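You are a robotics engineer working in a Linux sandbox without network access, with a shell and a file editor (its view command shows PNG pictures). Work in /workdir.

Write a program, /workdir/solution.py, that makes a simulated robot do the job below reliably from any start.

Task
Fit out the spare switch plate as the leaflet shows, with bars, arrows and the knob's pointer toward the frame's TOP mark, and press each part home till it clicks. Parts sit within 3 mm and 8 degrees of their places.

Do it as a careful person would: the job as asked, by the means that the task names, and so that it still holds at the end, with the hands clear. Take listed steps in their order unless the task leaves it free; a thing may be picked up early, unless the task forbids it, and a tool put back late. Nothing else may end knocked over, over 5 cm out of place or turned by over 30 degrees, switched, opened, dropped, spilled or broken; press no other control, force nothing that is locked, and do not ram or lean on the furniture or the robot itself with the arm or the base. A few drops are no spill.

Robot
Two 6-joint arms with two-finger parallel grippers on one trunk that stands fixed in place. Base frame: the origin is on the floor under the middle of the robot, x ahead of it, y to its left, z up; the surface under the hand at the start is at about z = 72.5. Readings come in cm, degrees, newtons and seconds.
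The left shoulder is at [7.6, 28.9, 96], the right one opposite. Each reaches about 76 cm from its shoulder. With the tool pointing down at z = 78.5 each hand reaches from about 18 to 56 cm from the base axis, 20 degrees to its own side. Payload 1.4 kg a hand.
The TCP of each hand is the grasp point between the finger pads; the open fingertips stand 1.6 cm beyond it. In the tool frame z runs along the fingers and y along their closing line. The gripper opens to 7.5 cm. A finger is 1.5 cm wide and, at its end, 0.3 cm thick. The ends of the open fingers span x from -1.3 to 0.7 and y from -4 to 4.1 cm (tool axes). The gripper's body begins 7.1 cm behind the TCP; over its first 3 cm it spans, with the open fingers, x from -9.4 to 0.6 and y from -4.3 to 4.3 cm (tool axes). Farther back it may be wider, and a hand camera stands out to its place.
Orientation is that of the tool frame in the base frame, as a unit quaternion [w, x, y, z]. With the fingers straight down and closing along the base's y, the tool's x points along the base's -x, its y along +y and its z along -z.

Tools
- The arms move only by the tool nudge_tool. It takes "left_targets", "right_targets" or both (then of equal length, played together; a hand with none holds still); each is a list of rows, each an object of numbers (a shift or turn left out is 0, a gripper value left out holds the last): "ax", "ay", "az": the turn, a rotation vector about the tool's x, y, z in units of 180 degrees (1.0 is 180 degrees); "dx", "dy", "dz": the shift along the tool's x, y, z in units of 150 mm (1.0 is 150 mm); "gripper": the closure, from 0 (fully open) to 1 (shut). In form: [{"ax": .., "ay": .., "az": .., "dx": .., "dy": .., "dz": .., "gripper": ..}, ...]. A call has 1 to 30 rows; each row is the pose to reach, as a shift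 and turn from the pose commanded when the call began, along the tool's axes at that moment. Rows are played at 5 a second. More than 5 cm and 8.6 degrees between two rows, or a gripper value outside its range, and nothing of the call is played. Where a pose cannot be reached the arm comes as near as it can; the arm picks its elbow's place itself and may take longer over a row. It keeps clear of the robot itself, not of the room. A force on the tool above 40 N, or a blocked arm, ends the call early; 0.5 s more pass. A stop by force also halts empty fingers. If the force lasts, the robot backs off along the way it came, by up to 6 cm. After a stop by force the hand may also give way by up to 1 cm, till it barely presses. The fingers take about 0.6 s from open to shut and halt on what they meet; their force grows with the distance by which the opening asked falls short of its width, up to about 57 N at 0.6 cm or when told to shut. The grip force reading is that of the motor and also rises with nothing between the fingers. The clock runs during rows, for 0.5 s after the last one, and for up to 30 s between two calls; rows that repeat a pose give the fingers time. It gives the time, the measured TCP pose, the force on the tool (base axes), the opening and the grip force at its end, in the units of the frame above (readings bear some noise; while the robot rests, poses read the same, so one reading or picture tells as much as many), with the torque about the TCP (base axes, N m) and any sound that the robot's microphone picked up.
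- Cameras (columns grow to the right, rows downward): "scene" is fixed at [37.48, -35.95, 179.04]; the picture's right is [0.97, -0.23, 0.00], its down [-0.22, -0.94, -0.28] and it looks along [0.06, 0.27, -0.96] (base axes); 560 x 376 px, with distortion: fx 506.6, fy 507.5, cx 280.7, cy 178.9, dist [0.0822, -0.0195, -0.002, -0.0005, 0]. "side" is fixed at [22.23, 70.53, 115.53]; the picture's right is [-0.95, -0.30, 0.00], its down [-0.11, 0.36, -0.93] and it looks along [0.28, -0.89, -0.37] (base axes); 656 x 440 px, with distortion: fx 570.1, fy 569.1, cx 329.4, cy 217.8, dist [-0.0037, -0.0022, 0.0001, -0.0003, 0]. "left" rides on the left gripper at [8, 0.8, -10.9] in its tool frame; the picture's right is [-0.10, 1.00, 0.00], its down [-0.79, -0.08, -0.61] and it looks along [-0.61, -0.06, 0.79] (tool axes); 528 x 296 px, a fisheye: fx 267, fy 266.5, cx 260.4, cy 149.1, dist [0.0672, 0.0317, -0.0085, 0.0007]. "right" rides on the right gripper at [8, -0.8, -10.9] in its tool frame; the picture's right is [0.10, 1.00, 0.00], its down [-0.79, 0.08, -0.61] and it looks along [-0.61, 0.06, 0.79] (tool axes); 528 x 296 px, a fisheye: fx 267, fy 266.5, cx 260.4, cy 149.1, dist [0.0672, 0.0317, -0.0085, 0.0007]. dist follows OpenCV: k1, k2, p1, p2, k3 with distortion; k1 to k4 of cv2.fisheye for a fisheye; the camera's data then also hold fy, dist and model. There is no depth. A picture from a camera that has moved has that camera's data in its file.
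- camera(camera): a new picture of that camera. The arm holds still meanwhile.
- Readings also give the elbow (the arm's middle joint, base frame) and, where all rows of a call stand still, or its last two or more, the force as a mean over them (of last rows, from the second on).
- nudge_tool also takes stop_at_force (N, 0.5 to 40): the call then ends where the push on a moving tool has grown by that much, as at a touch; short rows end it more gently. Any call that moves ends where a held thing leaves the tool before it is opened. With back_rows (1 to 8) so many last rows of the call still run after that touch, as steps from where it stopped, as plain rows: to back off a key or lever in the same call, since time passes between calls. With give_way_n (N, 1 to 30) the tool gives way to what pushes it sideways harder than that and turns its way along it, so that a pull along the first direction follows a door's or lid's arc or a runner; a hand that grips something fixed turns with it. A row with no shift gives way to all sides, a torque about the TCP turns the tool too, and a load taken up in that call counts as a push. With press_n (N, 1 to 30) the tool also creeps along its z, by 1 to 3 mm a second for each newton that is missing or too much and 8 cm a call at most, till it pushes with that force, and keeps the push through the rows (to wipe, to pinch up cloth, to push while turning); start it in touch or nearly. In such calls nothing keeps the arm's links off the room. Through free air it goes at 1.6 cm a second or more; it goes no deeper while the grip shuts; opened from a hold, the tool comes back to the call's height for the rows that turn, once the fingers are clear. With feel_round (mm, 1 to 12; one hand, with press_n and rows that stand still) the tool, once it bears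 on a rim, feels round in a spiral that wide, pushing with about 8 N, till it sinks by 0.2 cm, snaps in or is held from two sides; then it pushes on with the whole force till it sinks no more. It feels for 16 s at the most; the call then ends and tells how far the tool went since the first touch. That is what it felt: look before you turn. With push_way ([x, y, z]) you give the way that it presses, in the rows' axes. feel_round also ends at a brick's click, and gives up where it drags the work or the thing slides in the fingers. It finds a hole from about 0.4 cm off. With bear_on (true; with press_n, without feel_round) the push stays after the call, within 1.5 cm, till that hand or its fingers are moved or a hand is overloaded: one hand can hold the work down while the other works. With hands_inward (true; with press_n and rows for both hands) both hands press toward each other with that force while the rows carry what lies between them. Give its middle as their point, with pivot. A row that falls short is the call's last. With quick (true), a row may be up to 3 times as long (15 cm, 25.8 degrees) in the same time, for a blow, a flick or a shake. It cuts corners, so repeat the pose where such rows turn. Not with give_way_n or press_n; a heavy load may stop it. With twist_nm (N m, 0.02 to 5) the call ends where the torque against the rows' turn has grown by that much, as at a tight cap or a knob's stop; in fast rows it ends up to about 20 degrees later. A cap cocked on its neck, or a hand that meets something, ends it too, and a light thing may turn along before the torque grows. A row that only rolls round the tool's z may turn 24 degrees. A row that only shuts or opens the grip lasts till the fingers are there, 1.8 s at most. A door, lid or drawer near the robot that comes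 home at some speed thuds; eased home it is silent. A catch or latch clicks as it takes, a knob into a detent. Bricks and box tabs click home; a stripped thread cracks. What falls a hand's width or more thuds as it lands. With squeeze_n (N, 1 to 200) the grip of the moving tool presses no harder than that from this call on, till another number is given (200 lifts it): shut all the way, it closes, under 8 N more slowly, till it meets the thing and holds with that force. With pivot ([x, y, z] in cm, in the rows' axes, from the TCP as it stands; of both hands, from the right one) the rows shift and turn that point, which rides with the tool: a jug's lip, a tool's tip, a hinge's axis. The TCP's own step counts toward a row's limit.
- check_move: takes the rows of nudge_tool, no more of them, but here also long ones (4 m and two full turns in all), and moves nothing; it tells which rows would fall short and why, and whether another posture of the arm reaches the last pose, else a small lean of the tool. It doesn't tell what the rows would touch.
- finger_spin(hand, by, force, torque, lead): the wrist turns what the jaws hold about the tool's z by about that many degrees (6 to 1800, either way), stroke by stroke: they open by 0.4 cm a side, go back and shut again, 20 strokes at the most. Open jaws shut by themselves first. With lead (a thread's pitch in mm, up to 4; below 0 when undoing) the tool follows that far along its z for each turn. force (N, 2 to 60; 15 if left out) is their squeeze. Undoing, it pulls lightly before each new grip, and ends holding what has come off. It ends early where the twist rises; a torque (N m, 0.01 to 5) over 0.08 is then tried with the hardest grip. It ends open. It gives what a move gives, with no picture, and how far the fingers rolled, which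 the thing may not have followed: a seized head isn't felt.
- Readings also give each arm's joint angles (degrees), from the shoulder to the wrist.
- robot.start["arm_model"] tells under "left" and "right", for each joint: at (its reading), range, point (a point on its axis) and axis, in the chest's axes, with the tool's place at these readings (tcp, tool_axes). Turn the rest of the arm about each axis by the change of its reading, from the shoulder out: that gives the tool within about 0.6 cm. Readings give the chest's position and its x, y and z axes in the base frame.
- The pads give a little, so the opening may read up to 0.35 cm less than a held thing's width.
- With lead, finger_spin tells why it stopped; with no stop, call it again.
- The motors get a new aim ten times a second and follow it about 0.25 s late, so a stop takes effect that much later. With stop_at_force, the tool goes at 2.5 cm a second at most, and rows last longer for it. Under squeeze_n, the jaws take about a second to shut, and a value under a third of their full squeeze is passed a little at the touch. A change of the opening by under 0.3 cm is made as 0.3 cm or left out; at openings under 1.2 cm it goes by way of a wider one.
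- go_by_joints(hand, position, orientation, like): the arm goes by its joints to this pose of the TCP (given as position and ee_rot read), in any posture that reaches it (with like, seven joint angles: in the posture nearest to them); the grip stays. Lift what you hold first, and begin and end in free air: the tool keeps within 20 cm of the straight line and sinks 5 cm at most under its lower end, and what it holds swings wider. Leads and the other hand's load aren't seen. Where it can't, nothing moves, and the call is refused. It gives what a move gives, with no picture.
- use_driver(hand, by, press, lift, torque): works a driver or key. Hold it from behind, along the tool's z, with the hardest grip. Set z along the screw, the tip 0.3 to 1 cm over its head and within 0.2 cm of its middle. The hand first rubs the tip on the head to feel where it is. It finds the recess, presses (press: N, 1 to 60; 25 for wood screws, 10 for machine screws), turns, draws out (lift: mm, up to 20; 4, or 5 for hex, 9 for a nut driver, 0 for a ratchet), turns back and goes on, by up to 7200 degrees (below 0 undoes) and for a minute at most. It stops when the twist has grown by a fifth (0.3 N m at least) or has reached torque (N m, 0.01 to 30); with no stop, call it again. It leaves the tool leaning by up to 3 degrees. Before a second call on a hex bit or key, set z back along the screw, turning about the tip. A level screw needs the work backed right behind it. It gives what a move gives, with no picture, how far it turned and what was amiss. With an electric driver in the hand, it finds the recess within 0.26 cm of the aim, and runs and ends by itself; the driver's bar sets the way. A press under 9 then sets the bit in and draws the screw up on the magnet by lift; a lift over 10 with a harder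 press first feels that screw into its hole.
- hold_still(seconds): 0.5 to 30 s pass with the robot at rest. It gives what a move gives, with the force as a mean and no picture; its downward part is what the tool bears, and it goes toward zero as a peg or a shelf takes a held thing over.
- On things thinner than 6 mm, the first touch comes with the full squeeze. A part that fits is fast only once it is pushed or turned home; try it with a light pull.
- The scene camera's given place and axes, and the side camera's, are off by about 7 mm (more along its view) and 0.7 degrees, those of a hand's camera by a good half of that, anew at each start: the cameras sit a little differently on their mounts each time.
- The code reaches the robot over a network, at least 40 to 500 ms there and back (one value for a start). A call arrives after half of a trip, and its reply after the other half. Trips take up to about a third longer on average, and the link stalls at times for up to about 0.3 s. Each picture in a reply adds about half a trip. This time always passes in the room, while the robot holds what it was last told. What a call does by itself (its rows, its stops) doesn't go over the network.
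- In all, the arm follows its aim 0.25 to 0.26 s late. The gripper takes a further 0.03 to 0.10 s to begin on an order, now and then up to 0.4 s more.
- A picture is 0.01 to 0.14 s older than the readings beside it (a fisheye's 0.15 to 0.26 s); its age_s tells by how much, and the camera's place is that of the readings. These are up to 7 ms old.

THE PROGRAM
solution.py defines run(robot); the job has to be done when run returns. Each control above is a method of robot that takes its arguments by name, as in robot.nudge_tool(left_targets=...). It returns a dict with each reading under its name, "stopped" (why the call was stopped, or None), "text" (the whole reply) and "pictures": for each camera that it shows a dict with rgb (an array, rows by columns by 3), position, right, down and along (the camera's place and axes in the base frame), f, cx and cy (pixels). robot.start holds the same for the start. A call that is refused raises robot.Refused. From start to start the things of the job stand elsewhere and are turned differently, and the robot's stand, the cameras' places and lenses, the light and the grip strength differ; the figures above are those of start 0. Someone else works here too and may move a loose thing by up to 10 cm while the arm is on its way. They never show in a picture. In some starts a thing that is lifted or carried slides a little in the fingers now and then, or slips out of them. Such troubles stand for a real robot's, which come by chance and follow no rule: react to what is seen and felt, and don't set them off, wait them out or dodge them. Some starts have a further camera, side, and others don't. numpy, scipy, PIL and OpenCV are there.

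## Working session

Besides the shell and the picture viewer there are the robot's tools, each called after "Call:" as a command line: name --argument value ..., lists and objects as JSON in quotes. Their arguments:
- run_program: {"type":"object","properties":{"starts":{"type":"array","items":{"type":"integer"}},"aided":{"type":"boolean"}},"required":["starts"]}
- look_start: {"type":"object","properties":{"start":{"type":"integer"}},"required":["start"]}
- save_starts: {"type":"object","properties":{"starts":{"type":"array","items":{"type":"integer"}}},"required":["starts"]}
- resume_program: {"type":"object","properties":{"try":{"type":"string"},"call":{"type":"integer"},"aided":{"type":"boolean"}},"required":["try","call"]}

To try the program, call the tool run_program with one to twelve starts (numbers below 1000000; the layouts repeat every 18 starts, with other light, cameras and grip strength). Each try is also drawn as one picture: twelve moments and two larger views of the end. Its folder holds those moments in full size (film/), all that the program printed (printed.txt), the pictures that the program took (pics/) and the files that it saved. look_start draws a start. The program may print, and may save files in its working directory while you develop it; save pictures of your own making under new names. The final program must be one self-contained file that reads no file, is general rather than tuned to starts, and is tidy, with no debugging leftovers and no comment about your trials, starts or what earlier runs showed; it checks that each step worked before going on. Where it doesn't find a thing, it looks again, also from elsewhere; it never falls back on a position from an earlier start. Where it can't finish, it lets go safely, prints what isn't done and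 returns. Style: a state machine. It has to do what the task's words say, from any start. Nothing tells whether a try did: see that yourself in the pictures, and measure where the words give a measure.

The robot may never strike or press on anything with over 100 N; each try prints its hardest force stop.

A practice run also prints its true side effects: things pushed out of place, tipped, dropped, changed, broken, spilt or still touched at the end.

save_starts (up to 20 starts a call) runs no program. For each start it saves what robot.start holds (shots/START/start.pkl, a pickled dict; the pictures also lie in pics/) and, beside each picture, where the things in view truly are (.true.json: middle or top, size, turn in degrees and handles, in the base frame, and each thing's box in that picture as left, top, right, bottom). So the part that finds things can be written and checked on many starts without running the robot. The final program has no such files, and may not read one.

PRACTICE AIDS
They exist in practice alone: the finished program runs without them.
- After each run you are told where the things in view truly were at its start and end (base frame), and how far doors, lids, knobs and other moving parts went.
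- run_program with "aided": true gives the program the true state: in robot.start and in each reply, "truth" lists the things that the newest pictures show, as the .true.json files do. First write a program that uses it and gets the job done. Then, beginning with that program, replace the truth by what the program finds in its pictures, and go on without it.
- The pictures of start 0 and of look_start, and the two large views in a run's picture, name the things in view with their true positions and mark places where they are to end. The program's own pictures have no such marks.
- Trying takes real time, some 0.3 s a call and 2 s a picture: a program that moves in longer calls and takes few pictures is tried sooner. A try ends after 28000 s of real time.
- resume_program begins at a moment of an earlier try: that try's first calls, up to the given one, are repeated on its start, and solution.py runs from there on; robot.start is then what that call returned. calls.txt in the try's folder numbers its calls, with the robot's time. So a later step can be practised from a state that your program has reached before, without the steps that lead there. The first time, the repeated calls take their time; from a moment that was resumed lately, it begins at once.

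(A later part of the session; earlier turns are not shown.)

```bash
cd /workdir; cat src/p2.py src/p3.py
```

```text
# ---------------------------------------------------------------- pictures and edges

class View:
    """A picture with its lens. T is the camera's pose; hidden marks the pixels that the robot covers."""

    def __init__(self, picture):
        self.image = np.asarray(picture['rgb'], np.float32)
        self.size = np.array(self.image.shape[1::-1])
        self.focal = np.array([picture['f'], picture.get('fy', picture['f'])])
        self.middle = np.array([picture['cx'], picture['cy']])
        self.dist = np.array(picture.get('dist', np.zeros(5)), float)
        self.fisheye = picture.get('model') == 'fisheye'
        axes = np.array([picture['right'], picture['down'], picture['along']], float).T
        self.T = pose(Rotation.from_matrix(axes).as_matrix(), picture['position'])
        self.hidden = np.zeros(self.image.shape[:2], np.uint8)
        self.tones = self.odds = None

    def project(self, X):
        """Pixels of points given in the camera's axes."""
        k = self.dist
        if self.fisheye:
            r = np.hypot(X[..., 0], X[..., 1]) + 1e-9
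            a = np.minimum(np.arctan2(r, X[..., 2]), 1.5)
            b = a * a
            scale = a * (1 + b * (k[0] + b * (k[1] + b * (k[2] + b * k[3])))) / r
            return X[..., :2] * scale[..., None] * self.focal + self.middle
        x, y = np.moveaxis(np.clip(X[..., :2] / np.maximum(X[..., 2:], 1e-3), -1.3, 1.3), -1, 0)
        b = x * x + y * y
        gain = 1 + b * (k[0] + b * (k[1] + b * k[4]))
        bent = [x * gain + 2 * k[2] * x * y + k[3] * (b + 2 * x * x), y * gain + k[2] * (b + 2 * y * y) + 2 * k[3] * x * y]
        return np.stack(bent, -1) * self.focal + self.middle

    def pixels(self, points):
        return self.project(xf(inv(self.T), points))

    def rays(self, pixels):
        K = np.array([[self.focal[0], 0, self.middle[0]], [0, self.focal[1], self.middle[1]], [0, 0, 1]])
        undistort = cv2.fisheye.undistortPoints if self.fisheye else cv2.undistortPoints
        flat = undistort(np.asarray(pixels, float).reshape(-1, 1, 2), K, self.dist)[:, 0]
        return unit(np.c_[flat, np.ones(len(flat))])

    def on_plane(self, pixels, z):
        rays = self.rays(pixels) @ self.T[:3, :3].T
        return self.T[:3, 3] + rays * ((z - self.T[2, 3]) / np.minimum(rays[:, 2], -0.02))[:, None]

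    def shows(self, pixels, border=4):
        inside = ((pixels > border) & (pixels < self.size - 1 - border)).all(-1)
        u, v = np.moveaxis(np.clip(pixels, 0, self.size - 1).round().astype(int), -1, 0)
        return inside & (self.hidden[v, u] == 0)

    def colours(self, pixels):
        grid = np.atleast_3d(pixels).reshape(len(pixels), -1, 2).astype(np.float32)
        return cv2.remap(self.image, grid[..., 0], grid[..., 1], cv2.INTER_CUBIC, borderMode=cv2.BORDER_REPLICATE)

    def table_colour(self):
        """The colour of the bluest large surface in the work area."""
        pixels = self.pixels(np.mgrid[25:70:60j, -30:30:60j, TABLE:TABLE:1j].reshape(3, -1).T)
        colours = np.maximum(self.colours(pixels[self.shows(pixels)])[:, 0], 0)
        warmth = np.log((colours[:, 0] + 8) / (colours[:, 2] + 8))
        return np.median(colours[np.abs(warmth - np.percentile(warmth, 15)) < 0.08], axis=0)

    def sort_colours(self, table):
        """Gives each pixel its odds, from -1 to 1, of showing each material."""
        self.tones = np.log((cv2.GaussianBlur(self.image, (0, 0), 0.6) + 8) / (table + 8)).astype(np.float32)
        r, g, b = np.moveaxis(self.tones, -1, 0)
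        light, warmth, green = (r + g + b) / 3, r - b, g - (r + b) / 2
        grain = 0.04 + 0.04 * np.clip(-light, 0, 2)
        misses = [((light - np.clip(light, dark, bright)) / soft) ** 2 + ((warmth - np.clip(warmth, cold, warm)) / grain) ** 2
                  + ((green - base - slope * warmth) / (grain + 0.03 * np.abs(warmth))) ** 2
                  for dark, bright, soft, cold, warm, base, slope in MATERIALS.values()]
        self.odds = (2 * np.exp(-0.5 * np.array(misses)) - 1) * (self.hidden == 0)
        self.odds[:, [0, -1]] = self.odds[:, :, [0, -1]] = 0

    def outline(self, shape, T, grow):
        """Mask of the pixels that a shape covers, grown by some pixels."""
        mask = np.zeros_like(self.hidden)
        X = xf(inv(self.T) @ T, shape.edge)
        for k in range(len(shape.solids)):
            pixels = self.project(X[(shape.owner == k) & (X[:, 2] > 0.5)])
            if len(pixels) > 2:
                cv2.fillConvexPoly(mask, cv2.convexHull(pixels.round().astype(np.int32)), 1)
        return cv2.dilate(mask, np.ones((2 * grow + 1,) * 2, np.uint8))

    def slopes(self, pixels, normals, reach):
        """Offsets along the normals, and how steeply the colour changes there."""
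        offsets = np.arange(-reach - 2.5, reach + 2.51, 0.5)
        across = normals[:, ::-1] * [1, -1]
        profile = np.mean([self.colours((pixels + t * across)[:, None] + offsets[:, None] * normals[:, None])
                           for t in (-1.5, -0.5, 0.5, 1.5)], axis=0)
        x = np.arange(-4, 5) * 0.5
        kernel = x * np.exp(-x * x / 1.28)
        slope = cv2.filter2D(profile, -1, (kernel / (kernel @ x))[None].astype(np.float32))
        return offsets[4:-4], np.linalg.norm(slope[:, 4:-4], axis=2)

    def edges(self, pixels, normals, reach):
        """Offset and strength of the likeliest edge along each normal."""
        offsets, steep = self.slopes(pixels, normals, reach)
        peak = (steep[:, 1:-1] >= steep[:, :-2]) & (steep[:, 1:-1] > steep[:, 2:])
        j = (peak * np.sqrt(steep[:, 1:-1]) * np.exp(-0.75 * (offsets[1:-1] / reach) ** 2)).argmax(1) + 1
        rows = np.arange(len(pixels))
        a, b, c = steep[rows, j - 1], steep[rows, j], steep[rows, j + 1]
        found = peak[rows, j - 1]
        return offsets[j] + found * 0.25 * (a - c) / np.minimum(a - 2 * b + c, -1e-6), found * b


class Body:
    """A shape at a pose T. With a prior (information on a twist in the given axes) a fit may move it."""

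    def __init__(self, shape, T, prior=None, axes=np.eye(3), held=False, measured=True):
        self.shape, self.T, self.prior, self.held, self.measured = shape, T, prior, held, measured
        self.start, self.pivot = T, pose(axes, xf(T, shape.centre))
        self.match, self.points, self.information = 0.0, 0, np.zeros((6, 6))


def first_hits(scene, rays):
    """Distance, body, material and face normal that each ray meets in a list of (shape, pose in the camera)."""
    depth, body, solid = np.full(len(rays), 1e9), np.full(len(rays), -1), np.zeros(len(rays), int)
    material, normal = np.zeros(len(rays), int), np.zeros((len(rays), 3))
    for i, (shape, T) in enumerate(scene):
        centre = xf(T, shape.centre)
        near = np.flatnonzero(centre @ centre - np.maximum(rays @ centre, 0) ** 2 < shape.radius ** 2)
        if len(near):
            t, k, n = shape.cast(inv(T)[:3, 3], rays[near] @ T[:3, :3])
            first = t < depth[near] - 1e-4
            near, k = near[first], k[first]
            depth[near], body[near], solid[near] = t[first], i, k
            material[near], normal[near] = shape.materials[k], n[first] @ T[:3, :3].T
    return depth, body, solid, material, normal


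def visible_edges(view, scene, i, room=2.0):
    """Edge points of scene[i] that the picture shows clear of other edges, and the normals there."""
    shape, T = scene[i]
    facing = ((inv(T)[:3, 3] - shape.edge)[:, None] * shape.normals).sum(2) > 0
    index = np.flatnonzero(facing.any(1))
    X = xf(T, shape.edge[index])
    distance = np.linalg.norm(X, axis=1)
    pixels = view.project(X)
    along = view.project(X + 0.01 * shape.along[index] @ T[:3, :3].T) - pixels
    keep = view.shows(pixels) & (X[:, 2] > 1) & (np.linalg.norm(along, axis=1) > 0.002 * view.focal[0] / distance)
    index, distance, pixels, normals = index[keep], distance[keep], pixels[keep], unit(along[keep])[:, ::-1] * [-1, 1]
    if not len(index) or not shape.solids:
        return index, normals
    offsets = np.array([-room, -0.15, 0.15, room])
    hits = first_hits(scene, view.rays((pixels + offsets[:, None, None] * normals).reshape(-1, 2)))
    depth, body, solid, material, normal = [hit.reshape((4, len(index)) + hit.shape[1:]) for hit in hits]
    pixel = distance / view.focal[0]

    def differ(a, b, parallel):
        step = np.abs(depth[a] - depth[b]) > 0.3 + 5 * pixel * abs(offsets[a] - offsets[b])
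        bent = (normal[a] * normal[b]).sum(1) < parallel
        return (material[a] != material[b]) | (body[a] != body[b]) | ((body[a] >= 0) & (bent | step))

    own = (body == i) & (solid == shape.owner[index]) & (np.abs(depth - distance) < 0.1 + pixel)
    keep = (own[1] | own[2]) & differ(1, 2, 0.85) & (depth[1:3].min(0) > distance - 0.25 - pixel)
    keep &= ~differ(0, 1, 0.5) & ~differ(2, 3, 0.5)
    return index[keep], normals[keep]


def edge_rows(view, X, normals):
    """How far the edges at the points X (camera axes) move along their normals with a twist of these points."""
    here = view.project(X)
    g = np.stack([((view.project(X + 0.001 * e) - here) * normals).sum(1) for e in np.eye(3)], 1) / 0.001
    return np.c_[g, np.cross(X, g)]


def adjoint(T):
    """Takes a twist about T's origin, in T's axes, to the axes in which T is given."""
    R, p = T[:3, :3], T[:3, 3]
    return np.block([[R, np.cross(p, R.T).T], [np.zeros((3, 3)), R]])


def fit(view, bodies, camera_prior=None, reaches=(5, 3, 2, 1.5), guess=None):
    """Moves the camera and the free bodies till their edges lie on the picture's. Held bodies ride with the camera.

    Each body is left with the share of its edges that were found. Returns what the picture tells of the camera's pose.
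    """
    free = [body for body in bodies if body.prior is not None]
    start = view.T
    prior = np.zeros((6 + 6 * len(free),) * 2)
    for k, information in enumerate([1e10 * np.eye(6) if camera_prior is None else camera_prior] + [b.prior for b in free]):
        prior[6 * k:6 * k + 6, 6 * k:6 * k + 6] = information
    x = np.zeros(len(prior))
    if guess is not None:
        view.T, x[:6] = guess, between(start, guess)
    for k, body in enumerate(free, 1):
        x[6 * k:6 * k + 6] = between(body.pivot, body.T @ inv(body.start) @ body.pivot)

    def to_camera(body):
        return inv(start if body.held else view.T)

    for reach in reaches:
        scene = [(body.shape, to_camera(body) @ body.T) for body in bodies]
        found = []
        for i, body in enumerate(bodies):
            body.match, body.points = 0.0, 0
            index, normals = visible_edges(view, scene, i) if body.measured else ([], [])
            if len(index) > 3:
                pixels = view.project(xf(scene[i][1], body.shape.edge[index]))
                offset, strength = view.edges(pixels, normals, reach)
                weight = np.clip((strength - 2.5) / 10, 0, 1) ** 2
                found.append((body, body.shape.edge[index], pixels + offset[:, None] * normals, normals, weight))
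        for scale in (0.7 * reach, 0.4 * reach, 0.3 * reach):
            H, b = np.zeros_like(prior), np.zeros(len(x))
            for body, points, targets, normals, weight in found:
                X = xf(to_camera(body) @ body.T, points)
                error = ((targets - view.project(X)) * normals).sum(1)
                rows, J = edge_rows(view, X, normals), np.zeros((len(X), len(x)))
                if not body.held:
                    J[:, :6] = -rows
                w = weight / (1 + (error / scale) ** 2) ** 2 / 0.6 ** 2
                if body.prior is not None:
                    k = 6 + 6 * free.index(body)
                    J[:, k:k + 6] = rows @ adjoint(to_camera(body) @ body.pivot @ pose(p=x[k:k + 3]))
                    body.information = J[:, k:k + 6].T @ (w[:, None] * J[:, k:k + 6])
                H, b = H + J.T @ (w[:, None] * J), b + J.T @ (w * error)
                body.match, body.points = np.mean((np.abs(error) < 0.8) & (weight > 0.01)), len(X)
            x += np.linalg.solve(H + prior, b - prior @ x)
            view.T = start @ twist(x[:6])
            for k, body in enumerate(free, 1):
                body.T = body.pivot @ twist(x[6 * k:6 * k + 6]) @ inv(body.pivot) @ body.start
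    for body in bodies:
        if body.held:
            body.T = view.T @ inv(start) @ body.T
    return H[:6, :6] - H[:6, 6:] @ np.linalg.solve((H + prior)[6:, 6:], H[6:, :6])


# ---------------------------------------------------------------- the robot's build

SHOULDERS = {'left': np.array([6.0, 30.0, 96.0]), 'right': np.array([6.0, -30.0, 96.0])}
LIMITS = np.array([[-120, 120], [-88, 118], [24, 175], [-88, 88], [-88, 88], [-118, 118]])
WRIST = np.array([4.4, 0.0, 16.63])
UPPER_ARM, FOREARM = 26.4, np.hypot(24.5, 6.0)


def links(hand, q):
    """Poses of the upper arm, forearm, wrist, hand and tool at the joint angles q (degrees)."""
    a = np.moveaxis(np.asarray(q, float), -1, 0)
    upper = pose(p=SHOULDERS[hand]) @ turn('z', a[0]) @ shift(2.0) @ turn('y', a[1])
    fore = upper @ shift(z=UPPER_ARM) @ turn('y', a[2] - 90)
    wrist = fore @ shift(24.5, 0.0, 6.0) @ turn('y', a[3])
    palm = wrist @ shift(7.4) @ turn('z', a[4]) @ turn('x', a[5]) @ turn('y', 90)
    return upper, fore, wrist, palm, palm @ pose(p=WRIST)


def forward(hand, q):
    return links(hand, q)[-1]


def joints(hand, T):
    """Joint angles for tool poses. Out of reach, the elbow lies beyond its limit."""
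    R = T[..., :3, :3]
    x, y, z = np.moveaxis(T[..., :3, 3] - R @ WRIST - SHOULDERS[hand], -1, 0)
    swing = np.degrees(np.arctan2(y, x))
    M = turn('z', -swing)[..., :3, :3] @ R
    pitch = np.arctan2(-M[..., 2, 2], M[..., 0, 2])
    yaw = np.degrees(np.arcsin(np.clip(M[..., 1, 2], -1, 1)))
    N = (turn('z', -yaw) @ turn('y', -np.degrees(pitch)))[..., :3, :3] @ M
    roll = np.degrees(np.arctan2(N[..., 2, 1], N[..., 1, 1]))
    u, v = np.hypot(x, y) - 2.0 - 7.4 * np.cos(pitch), z + 7.4 * np.sin(pitch)
    d = np.clip(np.hypot(u, v), 2, UPPER_ARM + FOREARM - 1e-6)
    lift = 90 - np.degrees(np.arctan2(v, u) + np.arccos((UPPER_ARM ** 2 + d * d - FOREARM ** 2) / (2 * UPPER_ARM * d)))
    elbow = 180 + np.degrees(np.arctan2(6, 24.5) - np.arccos((UPPER_ARM ** 2 + FOREARM ** 2 - d * d) / (2 * UPPER_ARM * FOREARM)))
    return np.stack([swing, lift, elbow, np.degrees(pitch) - lift - elbow + 90, yaw, roll], -1)


def leeway(q):
    """Degrees left to the nearest joint limit."""
    return np.minimum(q - LIMITS[:, 0], LIMITS[:, 1] - q).min(-1)


def slab(*levels):
    """Convex solid through rectangles (z, x from, x to, y from, y to)."""
    return np.array([[x, y, z] for z, x0, x1, y0, y1 in levels for x in (x0, x1) for y in (y0, y1)]), 'black'


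TIP = 1.62
FINGER = Shape([slab((TIP, -0.55, 0.65, 0, 0.3), (-1.1, -2.95, 0.65, 0, 0.8)),
                slab((-1.1, -2.95, 0.65, 0, 0.8), (-3.5, -5.1, 0.65, 0, 1.8)),
                slab((-3.5, -5.1, 0.65, 0, 1.8), (-4.8, -9.4, 0.65, 0, 2.4), (-5.6, -9.4, 0.65, 0, 2.4))], spacing=0.3)
HAND = Shape([slab((-5.6, -9.4, 0.6, -4.3, 4.3), (-10.1, -9.4, 0.6, -4.3, 4.3)),
              slab((-10.1, -7.6, -1.2, -3.2, 3.2), (-21, -7.6, -1.2, -3.2, 3.2)),
              slab((-11.4, -1.2, 8, -1.5, 1.5), (-12.8, -1.2, 8, -1.5, 1.5)),
              slab((-10.3, 7.2, 10.8, -2.6, 2.6), (-14.0, 7.2, 10.8, -2.6, 2.6))], spacing=1.0)
LINKS = [Shape([slab((-5, -5, 5, -5, 5), (31, -5, 5, -5, 5))], spacing=5),
         Shape([slab((-4, -4, 29, -4.5, 4.5), (10, -4, 29, -4.5, 4.5))], spacing=5),
         Shape([slab((-4, -4, 12, -4.5, 4.5), (9, -4, 12, -4.5, 4.5))], spacing=5)]
MOUNTS = {hand: pose(Rotation.from_matrix(np.array([[-0.098 * s, 0.995, 0], [-0.787, -0.077 * s, -0.612],
                                                    [-0.609, -0.06 * s, 0.791]]).T).as_matrix(), (8.0, 0.78 * s, -10.9))
          for hand, s in (('left', 1), ('right', -1))}


def fingers(T, opening):
    return [(FINGER, T @ np.diag([1.0, s, 1, 1]) @ shift(y=opening / 2)) for s in (1, -1)]


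def gripper(T, opening):
    return fingers(T, opening) + [(HAND, T)]


class FingerOutline:
    """The lines of the two fingers that a hand camera sees against the table."""
    solids, centre, radius = [], np.zeros(3), 0
    CORNERS = np.array([[-5.04, 0.185, -3.5], [-0.54, -0.04, 1.39], [0.81, 0.04, 1.42], [0.61, 0.19, 1.78],
                        [0.52, 0.78, -1.13], [0.46, 2.36, -4.77], [0.58, 2.37, -5.21], [0.78, 2.2, -5.38]])
    STRETCHES = [(0.3, 0.97, 24), (0.15, 0.85, 6), (0.5, 0.5, 1), (0.1, 0.9, 14), (0.06, 0.94, 20), (0.25, 0.75, 4), (0.1, 0.6, 5)]

    def __init__(self, opening):
        corners = self.CORNERS + (0, opening / 2, 0)
        rows = np.array([[(a + (b - a) * t) * (1, s, 1), unit(b - a) * (1, s, 1)] for s in (1, -1)
                         for a, b, stretch in zip(corners, corners[1:], self.STRETCHES) for t in np.linspace(*stretch)])
        self.edge, self.along = rows[:, 0], rows[:, 1]
        self.normals = np.tile([UP, -UP], (len(rows), 1, 1))
```

```bash
cd /workdir; cat src/p4.py src/p5.py
```

```text
# ---------------------------------------------------------------- finding things in a picture

WORK_AREA = (22.0, 79.0, -58.0, 54.0)
ON_TABLE = sigmas(0.6, 0.6, 0.003, 0.02, 0.02, 8)
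SUPPORTS = {'frame': FRAME_TOP, 'rest': 2.8, 'board': 1.68}
GROUNDS = [list(MATERIALS).index(material) for material in ('table', 'mat', 'wood')]
RANDOM = np.random.default_rng(0)


def score(view, shape, poses, odds):
    """Sum of the odds over the pixels that the shape covers, for each of many poses."""
    C = (inv(view.T) @ poses).astype(np.float32)
    X = xf(C, shape.spots.astype(np.float32))
    facing = np.maximum(inv(C)[:, :3, 3] @ shape.spot_normals.T - (shape.spots * shape.spot_normals).sum(1), 0)
    u, v = np.moveaxis(np.clip(view.project(X) + 0.5, 0, view.size - 1).astype(int), -1, 0)
    return (odds[shape.spot_materials, v, u] * facing * np.einsum('knc,knc->kn', X, X) ** -1.5).sum(1)


def climb(view, shape, poses, spread, odds, axes=np.eye(3)):
    """The best of the poses, bettered by ever smaller random twists (spread: cm and degrees in the given axes)."""
    spread = np.r_[spread[:3], np.radians(spread[3:])]
    for size in (1, 0.7, 0.5, 0.3, 0.2, 0):
        scores = np.concatenate([score(view, shape, part, odds) for part in np.array_split(poses, len(poses) // 500 + 1)])
        best = poses[np.argsort(-scores)[:6]]
        poses = best[np.arange(180) % len(best)]
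        pivots = pose(axes, xf(poses, shape.centre))
        poses = np.concatenate([best, pivots @ twist(RANDOM.normal(size=(180, 6)) * spread * size) @ inv(pivots) @ poses])
    return best[0]


def judge(view, bodies, body):
    """How well the picture's colours bear a body out, and how well its marks stand out; both up to 1."""
    shape, scene = body.shape, [(b.shape, inv(view.T) @ b.T) for b in bodies]
    corners = view.pixels(xf(body.T, shape.edge))
    step = max(1, int(np.sqrt(np.ptp(corners, axis=0).prod()) / 60))
    low, high = np.clip([corners.min(0) - 4 * step, corners.max(0) + 5 * step], 0, view.size).astype(int)
    if (high - low).min() < 4:
        return -1.0, 0.0
    v, u = np.mgrid[low[1]:high[1]:step, low[0]:high[0]:step]
    _, owner, solid, material, _ = first_hits(scene, view.rays(np.c_[u.ravel(), v.ravel()]))
    owner, solid, material = [hit.reshape(u.shape) for hit in (owner, solid, material)]
    shown, odds, tones = view.hidden[v, u] == 0, view.odds[:, v, u], view.tones[v, u]
    own = shown & (owner == bodies.index(body))
    if own.sum() < 20:
        return -1.0, 0.0

    def around(mask, width):
        return (cv2.dilate(mask.astype(np.uint8), np.ones((2 * width + 1,) * 2, np.uint8)) > 0) & ~mask

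    plain, halo = own & (solid < shape.plain), shown & (owner < 0) & around(own, 3) & ~around(own, 1)
    areas = [(m, plain & (material == m)) for m in np.unique(material[plain])]
    cores = [odds[m][area & ~around(~area, 1)] for m, area in areas]
    agreement = sum(core.sum() / (len(core) + 1) ** 0.5 for core in cores) / (1 + sum(len(core) ** 0.5 for core in cores))
    spill = sum(np.maximum(odds[m][halo & around(area, 3)], 0).sum() for m, area in areas) / (halo.sum() + 10)
    contrasts = []
    for k in range(shape.plain, len(shape.solids)):
        mark = own & (solid == k)
        host = plain & around(mark, 3)
        if mark.any() and host.any():
            contrast = (tones[mark].mean(0) - np.median(tones[host], axis=0)) @ MARK_TONES[shape.solids[k][1]]
            contrasts.append(np.clip(contrast, -0.5, 1) * mark.sum() / (mark.sum() + 1))
    return agreement - spill, np.mean(contrasts) if contrasts else 0.5


MARK_TONES = {'hole': (-0.5, -1.5, -1.5), 'grey': (0.6, 0.6, 0.6), 'white': (0.5, 0.5, 0.5),
              'red': (2, -2, 0), 'yellow': (1, 1, -2), 'blue': (-2, 0, 2)}


def merit(view, bodies, body):
    """One figure for a fitted body: about 1 for the right thing in the right pose."""
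    agreement, marks = judge(view, bodies, body)
    return 0.4 * agreement + 0.6 * body.match ** 2 + 0.2 * marks - 0.1


def blobs(view, odds, name, area, count):
    """Places on the table where the thing's telling material gathers."""
    shape = SHAPES[name]
    solid = shape.solids[1 if name.endswith(('switch', 'rocker', 'socket', 'regulator')) else 0]
    size = 0.3 * np.sqrt(np.ptp(solid[0], axis=0)[:2].prod()) if shape.radius < 5 else 2.5
    grid = np.moveaxis(np.mgrid[area[0] - 3:area[1] + 3:0.25, area[2] - 3:area[3] + 3:0.25], 0, -1)
    height = np.full(grid.shape[:2] + (1,), TABLE + min(shape.high[2], 2.5))
    pixels = view.pixels(np.concatenate([grid, height], -1)).astype(np.float32)
    flat, bare = [cv2.remap(np.maximum(odds[materials].max(0), 0), pixels, None, cv2.INTER_LINEAR)
                  for materials in ([list(MATERIALS).index(solid[1])], GROUNDS)]
    blob = cv2.GaussianBlur(flat, (0, 0), 4 * size) - 0.9 * cv2.GaussianBlur(flat, (0, 0), 9 * size)
    blob *= np.minimum(1, 0.05 + 4 * cv2.GaussianBlur(bare, (0, 0), 4 * size + 5))
    peak = (blob == cv2.dilate(blob, np.ones((9, 9)))) & (blob > 0.02)
    peak[:12], peak[-12:], peak[:, :12], peak[:, -12:] = False, False, False, False
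    return grid[peak][np.argsort(-blob[peak])[:count]]


def ground(points, things):
    """Height of what a thing lies on at each of these points."""
    z = np.full(len(points), TABLE)
    for name, height in SUPPORTS.items():
        if name in things:
            local = xf(inv(things[name]), np.c_[points[:, :2], z])
            z[(np.abs(local[:, :2]) < SHAPES[name].high[:2]).all(1)] = TABLE + height
    return z


def backdrop(view, things, name):
    """The other things as bodies, and the colour odds without what these account for."""
    others = [Body(SHAPES[other], T, measured=False) for other, T in things.items() if other != name]
    odds = view.odds.copy()
    for other in others:
        covered = view.outline(other.shape, other.T, 1) > 0
        for m in set(other.shape.materials) - set(GROUNDS):
            odds[m][covered] = np.minimum(odds[m][covered], 0)
    return others, odds


def best_turn(view, others, shape, T, prior, **options):
    """Fits a shape, and tries the turns that leave its outline alike. Gives the best merit and pose."""
    body = Body(shape, T, prior, **options)
    fit(view, others + [body], reaches=(4, 2.5, 1.5))
    if len(shape.turns) > len(shape.twins):
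        turned = [Body(shape, body.T @ turn('z', angle), prior, **options) for angle in shape.turns]
        body = max(turned, key=lambda option: sum(judge(view, others + [option], option)))
        fit(view, others + [body], reaches=(2, 1.5))
    return merit(view, others + [body], body), body.T


def identify(view, name, place, things, others, odds, any_side):
    """Merit and pose of a thing, if it were what lies at this place."""
    shape, found = SHAPES[name], []
    step = 0.7 if shape.radius < 5 else 1.5
    points = place + step * np.array([p for p in itertools.product(range(-2, 3), repeat=2) if np.hypot(*p) < 2.3])
    points = np.c_[points, ground(points, things)]
    for k, rest in enumerate(shape.rests if any_side and shape.radius < 5 else shape.rests[:1]):
        poses = pose(p=points)[:, None] @ turn('z', np.arange(0, 360, 20 if shape.radius < 5 else 8)) @ rest
        T = climb(view, shape, poses.reshape(-1, 4, 4), (step / 2, step / 2, 0, 0, 0, 30 / shape.radius), odds)
        value, T = best_turn(view, others, shape, T, ON_TABLE)
        found.append((value - 0.03 * (k > 0), T))
    return max(found, key=lambda option: option[0])


def locate(view, names, things, area=WORK_AREA, any_side=False):
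    """Searches a picture for those of the named things that are not known yet, the large ones first."""
    for group in SEARCH_ORDER:
        wanted = [name for name in group if name.replace('full ', '') in set(names) - set(things)]
        if not wanted:
            continue
        others, odds = backdrop(view, things, None)
        places, options = [], {}
        for name in wanted:
            for place in blobs(view, odds, name, area, len(wanted) + 2):
                near = [k for k, other in enumerate(places) if np.linalg.norm(other - place) < 2.2] + [len(places)]
                places.append(place)
                options.setdefault((name, near[0]), identify(view, name, place, things, others, odds, any_side))
        gains = np.array([[max(options.get((name, k), (0,))[0] - FOUND, 0) for k in range(len(places))] for name in wanted])
        for i, k in zip(*linear_sum_assignment(-gains)):
            if gains[i, k] > 0:
                things[wanted[i].replace('full ', '')] = options[wanted[i], k][1]
                LOG.append((wanted[i], gains[i, k] + FOUND))
                if wanted[i] == 'full rest':
                    things['cover'] = things['rest'] @ shift(z=SUPPORTS['rest'])


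SEARCH_ORDER = [('full rest',), ('frame',), ('rest',), ('cover',), ('full board',), ('board',), ('guard',),
                ('blue switch', 'blue rocker'), ('yellow switch', 'yellow rocker'), ('red switch', 'red rocker'),
                ('socket', 'regulator', 'blank', 'knob')]
FOUND = 0.5
LOG = []


# ---------------------------------------------------------------- the arms

class Rig:
    """Kalman filter on the errors of the robot, in a world that is tied to the frame.

    The robot's stand has a shift and a turn. Each arm has joint offsets, a shift of its shoulder, a twist of its
    camera, and further joint offsets that hold only near one posture.
    """
    JOINTS, SHOULDER, MOUNT, LOCAL = np.arange(6), np.arange(6, 9), np.arange(9, 15), np.arange(15, 21)
    LOCAL_SPREAD = np.array([0.1, 0.15, 0.2, 0.25, 0.25, 0.25])
    FIRST = {'left': 3, 'right': 24}

    def __init__(self):
        arm = np.r_[0.7, 1.2, 1.5, 2.5, 2.0, 2.5, [0.3] * 3, 0.25, 0.25, 0.45, [0.008] * 3, self.LOCAL_SPREAD]
        self.x, self.P = np.zeros(45), np.diag(np.r_[1.8, 1.8, 1.0, arm, arm] ** 2)
        self.postures = {}

    def errors(self, hand, x=None):
        """Pose of the arm's base, offsets of its joints, and the camera's pose on the tool."""
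        x = self.x if x is None else x
        own = x[self.FIRST[hand]:]
        base = shift(x[0], x[1]) @ turn('z', x[2]) @ pose(p=own[self.SHOULDER])
        return base, own[self.JOINTS] + own[self.LOCAL], MOUNTS[hand] @ twist(own[self.MOUNT])

    def tool(self, hand, q, x=None):
        base, offsets, _ = self.errors(hand, x)
        return base @ forward(hand, q + offsets)

    def camera(self, hand, q, x=None):
        return self.tool(hand, q, x) @ self.errors(hand, x)[2]

    def joints(self, hand, T):
        """The joint angles to ask for, to bring the tool truly to these poses."""
        base, offsets, _ = self.errors(hand)
        return joints(hand, inv(base) @ T) - offsets

    def move_on(self, hand, q):
        """Forgets as much of the local offsets as the posture has changed."""
        kept = 0.9 * np.exp(-np.linalg.norm(q - self.postures.get(hand, q)) / 30)
        self.postures[hand], local = q, self.FIRST[hand] + self.LOCAL
        self.x[local] *= kept
        self.P[local] *= kept
        self.P[:, local] *= kept
        self.P[local, local] += (1 - kept ** 2) * self.LOCAL_SPREAD ** 2

    def expect(self, model):
        """The pose that a model of the errors gives, its Jacobian and its information."""
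        T = model(self.x)
        J = np.array([between(T, model(self.x + step)) for step in 1e-4 * np.eye(len(self.x))]).T / 1e-4
        return T, J, np.linalg.inv(J @ self.P @ J.T + 1e-10 * np.eye(6))

    def learn(self, model, T, information):
        """Takes in a pose that was fitted under the model's own prior, and what the picture told of it."""
        _, J, prior = self.expect(model)
        gain = self.P @ J.T @ prior
        for _ in range(3):
            self.x = self.x + gain @ between(model(self.x), T)
        information = information @ np.linalg.inv(np.eye(6) + np.linalg.inv(sigmas(*[0.04] * 3, *[0.12] * 3)) @ information)
        self.P = self.P - gain @ (np.linalg.inv(prior) - np.linalg.inv(prior + information)) @ gain.T


class Trouble(Exception):
    """A step did not work."""


def paced(hand, path, length, angle):
    """As few of a dense path's postures as keep each row within a length and an angle."""
    poses = forward(hand, path)
    steps = inv(poses[:-1]) @ poses[1:]
    costs = np.maximum(np.linalg.norm(steps[:, :3, 3], axis=1) / length,
                       np.degrees(np.linalg.norm(rotvec(steps[:, :3, :3]), axis=1)) / angle)
    spent = np.r_[0, np.cumsum(costs + 1e-9)]
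    marks = np.linspace(0, spent[-1], int(spent[-1]) + 2)[1:]
    return np.stack([np.interp(marks, spent, joint) for joint in path.T], 1)


class Arm:
    """One arm. Poses that it takes and gives are true ones, as far as the rig knows."""
    SHAKE = np.outer(np.repeat([0.6, -0.48, 0.36, -0.26, 0.17, -0.09, 0], 2), [0.7, 1, -1, 1, 1, 1])

    def __init__(self, robot, rig, hand):
        self.robot, self.rig, self.hand = robot, rig, hand
        self.note(robot.start)
        self.aim = self.q

    def note(self, reply):
        w, x, y, z = reply[self.hand + '_ee_rot']
        self.q = joints(self.hand, pose(Rotation.from_quat([x, y, z, w]).as_matrix(), reply[self.hand + '_position']))
        self.opening, self.reply = reply[self.hand + '_gripper_width'], reply

    @property
    def tool(self):
        return self.rig.tool(self.hand, self.q)

    @property
    def aimed(self):
        return self.rig.tool(self.hand, self.aim)

    def play(self, path, opening=None, **options):
        """Plays postures as rows. Tells whether all were played; if not, the aim is where the arm has got to."""
        for first in range(0, len(path), 30):
            part = path[first:first + 30]
            start = forward(self.hand, self.aim)
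            rows = [dict(zip(('dx', 'dy', 'dz', 'ax', 'ay', 'az'), (between(start, T) / np.repeat([15, np.pi], 3)).tolist()))
                    for T in forward(self.hand, np.array(part))]
            if opening is not None:
                rows = [dict(row, gripper=float(np.clip(1 - opening / 7.5, 0, 1))) for row in rows]
            self.note(self.robot.nudge_tool(**{self.hand + '_targets': rows}, **options))
            self.aim = part[-1]
            distance, angle = apart(self.aimed, self.tool)
            if self.reply['stopped'] or distance > 2.5 or angle > 5:
                self.aim = self.q
                return False
        return True

    def straight(self, A, B):
        """Dense postures along the straight way between two poses."""
        d = between(A, B)
        return self.rig.joints(self.hand, A @ twist(np.linspace(0, 1, 25)[:, None] * d))

    def line(self, T, step=2.0, **options):
        return self.play(paced(self.hand, self.straight(self.aimed, T), step, 5), **options)

    def settle(self, T, tolerance=0.1):
        """Goes the short way to a pose. A fading shake frees the joints from their friction there."""
        for _ in range(3):
            path = paced(self.hand, self.straight(self.aimed, T), 2.0, 5)
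            self.play(np.vstack([path, path[-1] + self.SHAKE]))
            self.aim = self.q
            if apart(self.tool, T)[0] < tolerance:
                break

    def grip(self, opening, **options):
        self.play([self.aim] * 4, opening, **options)
```

```bash
cd /workdir; cat src/p6.py x/e3.py x/rec.py dev.py t9.py show.py
```

```text
# ---------------------------------------------------------------- what stands where

DOWN = turn('y', 180)
PARKED = [np.array([58.0, 0, 103, 74, 0, 0]), np.array([90.0, 0, 103, 74, 0, 0])]
SEATED = sigmas(0.05, 0.05, 0.05, 0.3, 0.3, 0.5)


def lowest(bodies):
    """Height of the lowest corner of (shape, poses) pairs, for each pose."""
    return np.min([xf(T, shape.corners)[..., 2].min(-1) for shape, T in bodies], axis=0)


def clear_of_stand(T):
    """Whether the gripper keeps away from the shelf that the robot stands on."""
    corners = xf(T, HAND.corners)
    return ((corners[..., 0] > 18) | (corners[..., 2] > 97)).all(-1)


class Bench:
    """The robot's two arms, and the poses of the things as its cameras last showed them."""

    def __init__(self, robot):
        self.robot, self.rig = robot, Rig()
        self.arms = {hand: Arm(robot, self.rig, hand) for hand in SHOULDERS}
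        self.things, self.seated, self.table_colours = {}, [], {}
        self.held, self.scene_error = None, np.eye(4)

    def obstacles(self, *but):
        return [(SHAPES[name], T) for name, T in self.things.items() if name not in but]

    # moving through free air

    def route(self, arm, q):
        """Dense postures to a posture: up, over the things by the joints, and down."""
        poses = self.rig.tool(arm.hand, np.linspace(arm.aim, q, 80))
        carried = gripper(poses, arm.opening) + ([(SHAPES[self.held[1]], poses @ self.held[2])] if self.held and self.held[0] is arm else [])
        floor = np.full(len(poses), TABLE + 1.0)
        corners = np.concatenate([xf(T, shape.corners) for shape, T in carried], axis=1)
        needed = (floor[:, None] - corners[..., 2]).max(1)
        for shape, T in self.obstacles():
            local = np.abs(xf(inv(T), corners.reshape(-1, 3)) - shape.centre).reshape(corners.shape) - (shape.high - shape.centre)
            level = np.abs(T[2, :3]) < 0.7
            near = np.linalg.norm(np.maximum(local[..., level], 0), axis=-1) < 6
            needed = np.maximum(needed, np.where(near, lowest([(shape, np.diag([1.0, 1, -1, 1]) @ T)]) * -1 + 1.2 - corners[..., 2], 0).max(1))
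        lift = np.maximum(needed, 0)
        lift = np.max(lift[None] - 0.1 * np.maximum(np.abs(np.subtract.outer(*[np.arange(len(lift))] * 2)) - 8, 0), axis=1)
        over = pose(p=lift[:, None] * UP) @ poses
        return np.vstack([arm.straight(poses[0], over[0]), self.rig.joints(arm.hand, over), arm.straight(over[-1], poses[-1])])

    def travel(self, arm, q, opening=None):
        """Takes an arm to a posture, after the other arm has made way."""
        for other in self.arms.values():
            if other is not arm and abs(other.aim[0]) < 45 or other is not arm and other.aim[0] * SHOULDERS[other.hand][1] < 0:
                self.park(other)
        self.go(arm, q, opening)

    def go(self, arm, q, opening=None):
        path = paced(arm.hand, self.route(arm, q), 3.0, 7.5)
        if not arm.play(np.vstack([path, q, q]), opening):
            raise Trouble(f'the {arm.hand} arm was held up on its way')

    def park(self, arm, k=0):
        self.go(arm, PARKED[k] * [np.sign(SHOULDERS[arm.hand][1]), 1, 1, 1, 1, 1])

    def viewpoint(self, arm, point, distance=19.0, heading=None, steepness=60):
        """A posture from which the hand camera has a good view of a point, or None."""
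        grid = np.array(list(itertools.product(range(-135, 136, 15), range(-30, 41, 10), (0, 8), distance + np.arange(0, 25, 3))))
        yaw, pitch, offset, away = grid.T
        tools = turn('z', yaw) @ turn('y', -pitch) @ DOWN
        cameras = tools @ self.rig.errors(arm.hand)[2]
        sight = (cameras @ turn('x', offset))[:, :3, 2]
        tools[:, :3, 3] = point - sight * away[:, None] - cameras[:, :3, 3]
        q = self.rig.joints(arm.hand, tools)
        cost = away + 0.15 * np.abs(np.degrees(np.arcsin(-sight[:, 2])) - steepness) + 0.01 * np.abs(q - arm.aim).sum(1)
        if heading is not None:
            cost += 0.2 * np.abs(yaw - heading)
        good = (leeway(q) > 6) & clear_of_stand(tools) & (lowest(gripper(tools, 7.5)) > max(point[2] + 2, TABLE + 4))
        return q[good][cost[good].argmin()] if good.any() else None

    # looking

    def picture(self, camera):
        return View(self.robot.camera(camera=camera)['pictures'][camera])

    def sort_colours(self, camera, view):
        if camera not in self.table_colours:
            self.table_colours[camera] = view.table_colour()
        view.sort_colours(self.table_colours[camera])

    def scene_view(self):
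        view = self.picture('scene')
        view.T = view.T @ self.scene_error
        for hand, arm in self.arms.items():
            for shape, T in gripper(arm.tool, 7.5) + list(zip(LINKS, links(hand, arm.q))):
                view.hidden |= view.outline(shape, T, 8)
        self.sort_colours('scene', view)
        return view

    def level_scene(self, view):
        """Corrects the scene camera's pose by the things that lie flat in its picture."""
        given = view.T
        bodies = {name: Body(SHAPES[name], T, ON_TABLE) for name, T in self.things.items()}
        fit(view, list(bodies.values()), sigmas(0.5, 0.5, 1.0, 0.5, 0.5, 0.5), (2.5, 2, 1.5, 1.5))
        self.scene_error = self.scene_error @ inv(given) @ view.T
        self.things.update({name: body.T for name, body in bodies.items()})

    def hand_view(self, arm):
        """A picture of a hand camera, at the pose that the rig expects, with the gripper masked."""
        view = self.picture(arm.hand)
        self.rig.move_on(arm.hand, arm.q)
        view.T = self.rig.camera(arm.hand, arm.q)
        for shape, T in fingers(arm.tool, arm.opening):
            view.hidden |= view.outline(shape, T, 3)
        view.hidden[int(0.79 * view.size[1]):] = 1
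        self.sort_colours(arm.hand, view)
        return view

    def anchors(self):
        """The frame and what sits in it."""
        return [Body(SHAPES['frame'], self.things['frame'])] + [Body(SHAPES[name], self.things[name], SEATED) for name in self.seated]

    def refine(self, arm, view, bodies, reaches=(5, 3, 2, 1.5)):
        """Fits the hand camera and the bodies together; the rig learns from it if their edges were found."""
        model = functools.partial(self.rig.camera, arm.hand, arm.q)
        seen, (view.T, _, prior) = view.T, self.rig.expect(model)
        information = fit(view, bodies, prior, reaches, seen)
        points = sum(body.points for body in bodies)
        good = points > 30 and sum(body.match * body.points for body in bodies) > 0.5 * points
        if good:
            self.rig.learn(model, view.T, information)
        return good

    def measure_mount(self, arm):
        """Finds how the hand camera sits on the tool, from the outline of the fingers."""
        def model(x):
            return self.rig.errors(arm.hand, x)[2]

        for opening, reaches in ((7.5, (14, 10, 6, 4, 3, 2, 2)), (2.0, (7, 5, 3, 2, 2)), (4.5, (5, 3, 2, 2))):
            arm.grip(opening)
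            view = self.picture(arm.hand)
            view.T, _, prior = self.rig.expect(model)
            body = Body(FingerOutline(arm.opening), np.eye(4))
            information = fit(view, [body], prior, reaches)
            LOG.append(('mount', round(body.match, 2), between(MOUNTS[arm.hand], view.T) * [1, 1, 1, 57, 57, 57]))
            if body.match > 0.5:
                self.rig.learn(model, view.T, information)

    def sight_frame(self, arm, heading, steepness):
        """Looks at the frame, to learn the arm's errors. Tells whether it was seen."""
        frame = self.things['frame']
        self.travel(arm, self.viewpoint(arm, frame[:3, 3] + FRAME_TOP * UP, 22.0, heading, steepness), 7.5)
        view = self.hand_view(arm)
        expected, _, prior = self.rig.expect(functools.partial(self.rig.camera, arm.hand, arm.q))
        everything = Shape([(xf(inv(frame) @ T, corners), material) for shape, T in self.obstacles()
                            for corners, material in shape.solids[:shape.plain]], spacing=9)
        body, guess, tries = Body(SHAPES['frame'], frame), expected, []
        while len(tries) < 6 and body.match < 0.85:
            view.T = expected
            if tries:
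                cameras = expected @ twist(RANDOM.multivariate_normal(np.zeros(6), 2 * np.linalg.inv(prior), 2000))
                seen = climb(view, everything, expected @ inv(cameras) @ frame, (0.4, 0.4, 0.3, 1, 1, 1), view.odds)
                guess = frame @ inv(seen) @ expected
            fit(view, [body], prior, (8, 6, 6, 4, 4, 3, 2, 1.5), guess)
            tries.append((body.match, view.T))
        match, view.T = max(tries, key=lambda entry: entry[0])
        good = match > 0.75 and self.refine(arm, view, [body], (2, 1.5))
        LOG.append(('frame', good, np.array([t[0] for t in tries]), body.points, self.rig.x[:3].copy(), self.rig.x[self.rig.FIRST[arm.hand]:][:9].copy(), between(expected, view.T) * [1, 1, 1, 57, 57, 57]))
        return good
def run(robot):
    robot=Recorder(robot)
    try:
        b=Bench(robot)
        for arm in b.arms.values(): b.measure_mount(arm); b.park(arm)
        v=b.scene_view(); locate(v,[n for n in SHAPES if 'full' not in n],b.things); b.level_scene(v); print([(n,round(v,2)) for n,v in LOG[6:]]); del LOG[6:]
        for arm in b.arms.values():
            s=np.sign(SHOULDERS[arm.hand][1])
            for heading,steep in ((-20*s,60),(-80*s,50),(30*s,70),(-40*s,35)): b.sight_frame(arm,heading,steep)
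        flush(); print(b.rig.x)
        views=[]
        for n,T in sorted(b.things.items(),key=lambda k:-k[1][1,3]):
            if n in('frame','rest','board'): continue
            c=xf(T,SHAPES[n].centre); arm=b.arms['left' if c[1]>0 else 'right']; b.travel(arm,b.viewpoint(arm,c),7.5); v=b.hand_view(arm); views.append((n,arm.hand,v.image.astype(np.uint8),v.T,v.hidden,arm.q))
        pickle.dump((b.things,b.rig.x,b.rig.P,b.table_colours,views),open('views.pkl','wb'))
    finally: flush(); robot.save()

import pickle, time
np.set_printoptions(precision=2,suppress=True,linewidth=200)
class Recorder:
    """dev only: keeps every call and reply"""
    def __init__(s,robot): s.r=robot; s.start=robot.start; s.Refused=robot.Refused; s.log=[('start',{},robot.start)]
    def __getattr__(s,n):
        def call(**kw):
            r=getattr(s.r,n)(**kw); s.log.append((n,kw,r)); return r
        return call
    def save(s): pickle.dump(s.log,open('rec.pkl','wb'))
def flush():
    for l in LOG: print(*l)
    LOG.clear()
import pickle,json,glob,sys,time
for f in sorted(glob.glob('/workdir/src/p*.py')): exec(compile(open(f).read(),f,'exec'))
np.set_printoptions(precision=2,suppress=True,linewidth=180)
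from show import grid
NAMES={'socket module':'socket','fan regulator':'regulator','blank module':'blank','regulator knob':'knob','socket guard':'guard','plate cover':'cover','cover rest':'rest','rocker board':'board'}
for c in('red','yellow','blue'): NAMES[c+' switch module']=c+' switch'; NAMES[c+' barred rocker']=c+' rocker'
def true_poses(things):
    out={}
    for t in things:
        n=NAMES.get(t['name'])
        if n is None: continue
        T=turn('z',t['yaw'])@turn('y',-t['tilt']); T[:3,3]=np.array(t['centre'])-T[:3,:3]@SHAPES[n].centre+[0,0,-.08 if n=='cover' else 0]; out[n]=T
    if 'board' not in out and 'red rocker' in out: out['board']=out['red rocker']@shift(z=-1.68)
    return out
def truth(start):
    return true_poses([t for f in glob.glob(f'/workdir/shots/{start}/pics/*.true.json') for t in json.load(open(f))['things']])
def shot(i): return pickle.load(open(f'/workdir/shots/{i}/start.pkl','rb'))
def bright(img): return (np.clip(img[...,::-1]/255*1.4,0,1)**.75*255).astype(np.uint8)
def overlay(view,items,scale=2):
    im=cv2.resize(bright(view.image),None,fx=scale,fy=scale,interpolation=cv2.INTER_CUBIC); scene=[(s,inv(view.T)@T) for s,T in items]
    for i,(sh,T) in enumerate(scene):
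        idx,n=visible_edges(view,scene,i,.3)
        for u in view.project(xf(T,sh.edge[idx])): cv2.circle(im,tuple(np.round(((u+.5)*scale-.5)*8).astype(int)),6,[(0,0,255),(0,255,0),(255,0,255),(0,255,255)][i%4],-1,cv2.LINE_AA,3)
    return im
def reading(s,h):
    w,x,y,z=s[h+'_ee_rot']; return pose(Rotation.from_quat([x,y,z,w]).as_matrix(),s[h+'_position'])
def scene_view(s):
    v=View(s['pictures']['scene'])
    for h in SHOULDERS:
        T=reading(s,h)
        for sh,P in gripper(T,7.5)+list(zip(LINKS,links(h,joints(h,T)))): v.hidden|=v.outline(sh,P,8)
    v.sort_colours(v.table_colour()); return v
def pose_error(n,T,G):
    sy=[0,180] if n.split()[-1] in('switch','blank','cover','board','rest','stack') else [0]
    c=SHAPES[n].centre; return np.linalg.norm(xf(T,c)-xf(G,c)),min(apart(T@turn('z',a),G)[1] for a in sy)
class Replay:
    """hands out the recorded pictures in order; moves jump to the recorded readings"""
    def __init__(s,run): s.log=pickle.load(open(glob.glob(f'runs/{run}*/rec.pkl')[0],'rb')); s.start=s.log[0][2]; s.k=0; s.cams=[i for i,e in enumerate(s.log) if e[0]=='camera']
    def state(s): return next(e[2] for e in s.log[s.cams[min(s.k,len(s.cams)-1)]::-1] if 'left_position' in e[2])
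    def nudge_tool(s,**kw): return s.state()
    def camera(s,camera): s.k+=1; return s.log[s.cams[s.k-1]][2]
def replay_bench(run):
    r=Replay(run); b=Bench(r)
    def jump(*a,**k):
        for arm in b.arms.values(): arm.note(r.state()); arm.aim=arm.q
        return True
    b.go=jump
    for arm in b.arms.values(): arm.play=jump
    return r,b
exec(open('dev.py').read())
r,b=replay_bench(sys.argv[1])
for arm in b.arms.values(): b.measure_mount(arm); b.park(arm)
v=b.scene_view(); locate(v,[n for n in SHAPES if 'full' not in n],b.things); b.level_scene(v); LOG.clear(); ims=[]
old=b.refine
def refine(arm,view,bodies,reaches):
    g=old(arm,view,bodies,reaches); ims.append(overlay(view,[(x.shape,x.T) for x in bodies],2)[:460,100:900]); return g
b.refine=refine
for arm in b.arms.values():
    for k in range(4): b.sight_frame(arm,0,60)
for l in LOG: print(*l)
print(b.things['frame'][:3],b.rig.x[:3])
cv2.imwrite('v/a.png',grid(ims[:4],2))
import pickle,cv2,numpy as np,sys
def enh(rgb):
    x=rgb[...,::-1].astype(np.float32)/255
    return (np.clip(x*1.5,0,1)**0.75*255).astype(np.uint8)
def grid(ims,n):
    ims=list(ims)
    while len(ims)%n: ims.append(ims[0]*0)
    return np.vstack([np.hstack(ims[i:i+n]) for i in range(0,len(ims),n)])
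def crop(e,box,s):
    im=enh(e['pic']['rgb'])[box[1]:box[3],box[0]:box[2]]
    return cv2.resize(cv2.rotate(im,cv2.ROTATE_180),None,fx=s,fy=s,interpolation=cv2.INTER_CUBIC)
```

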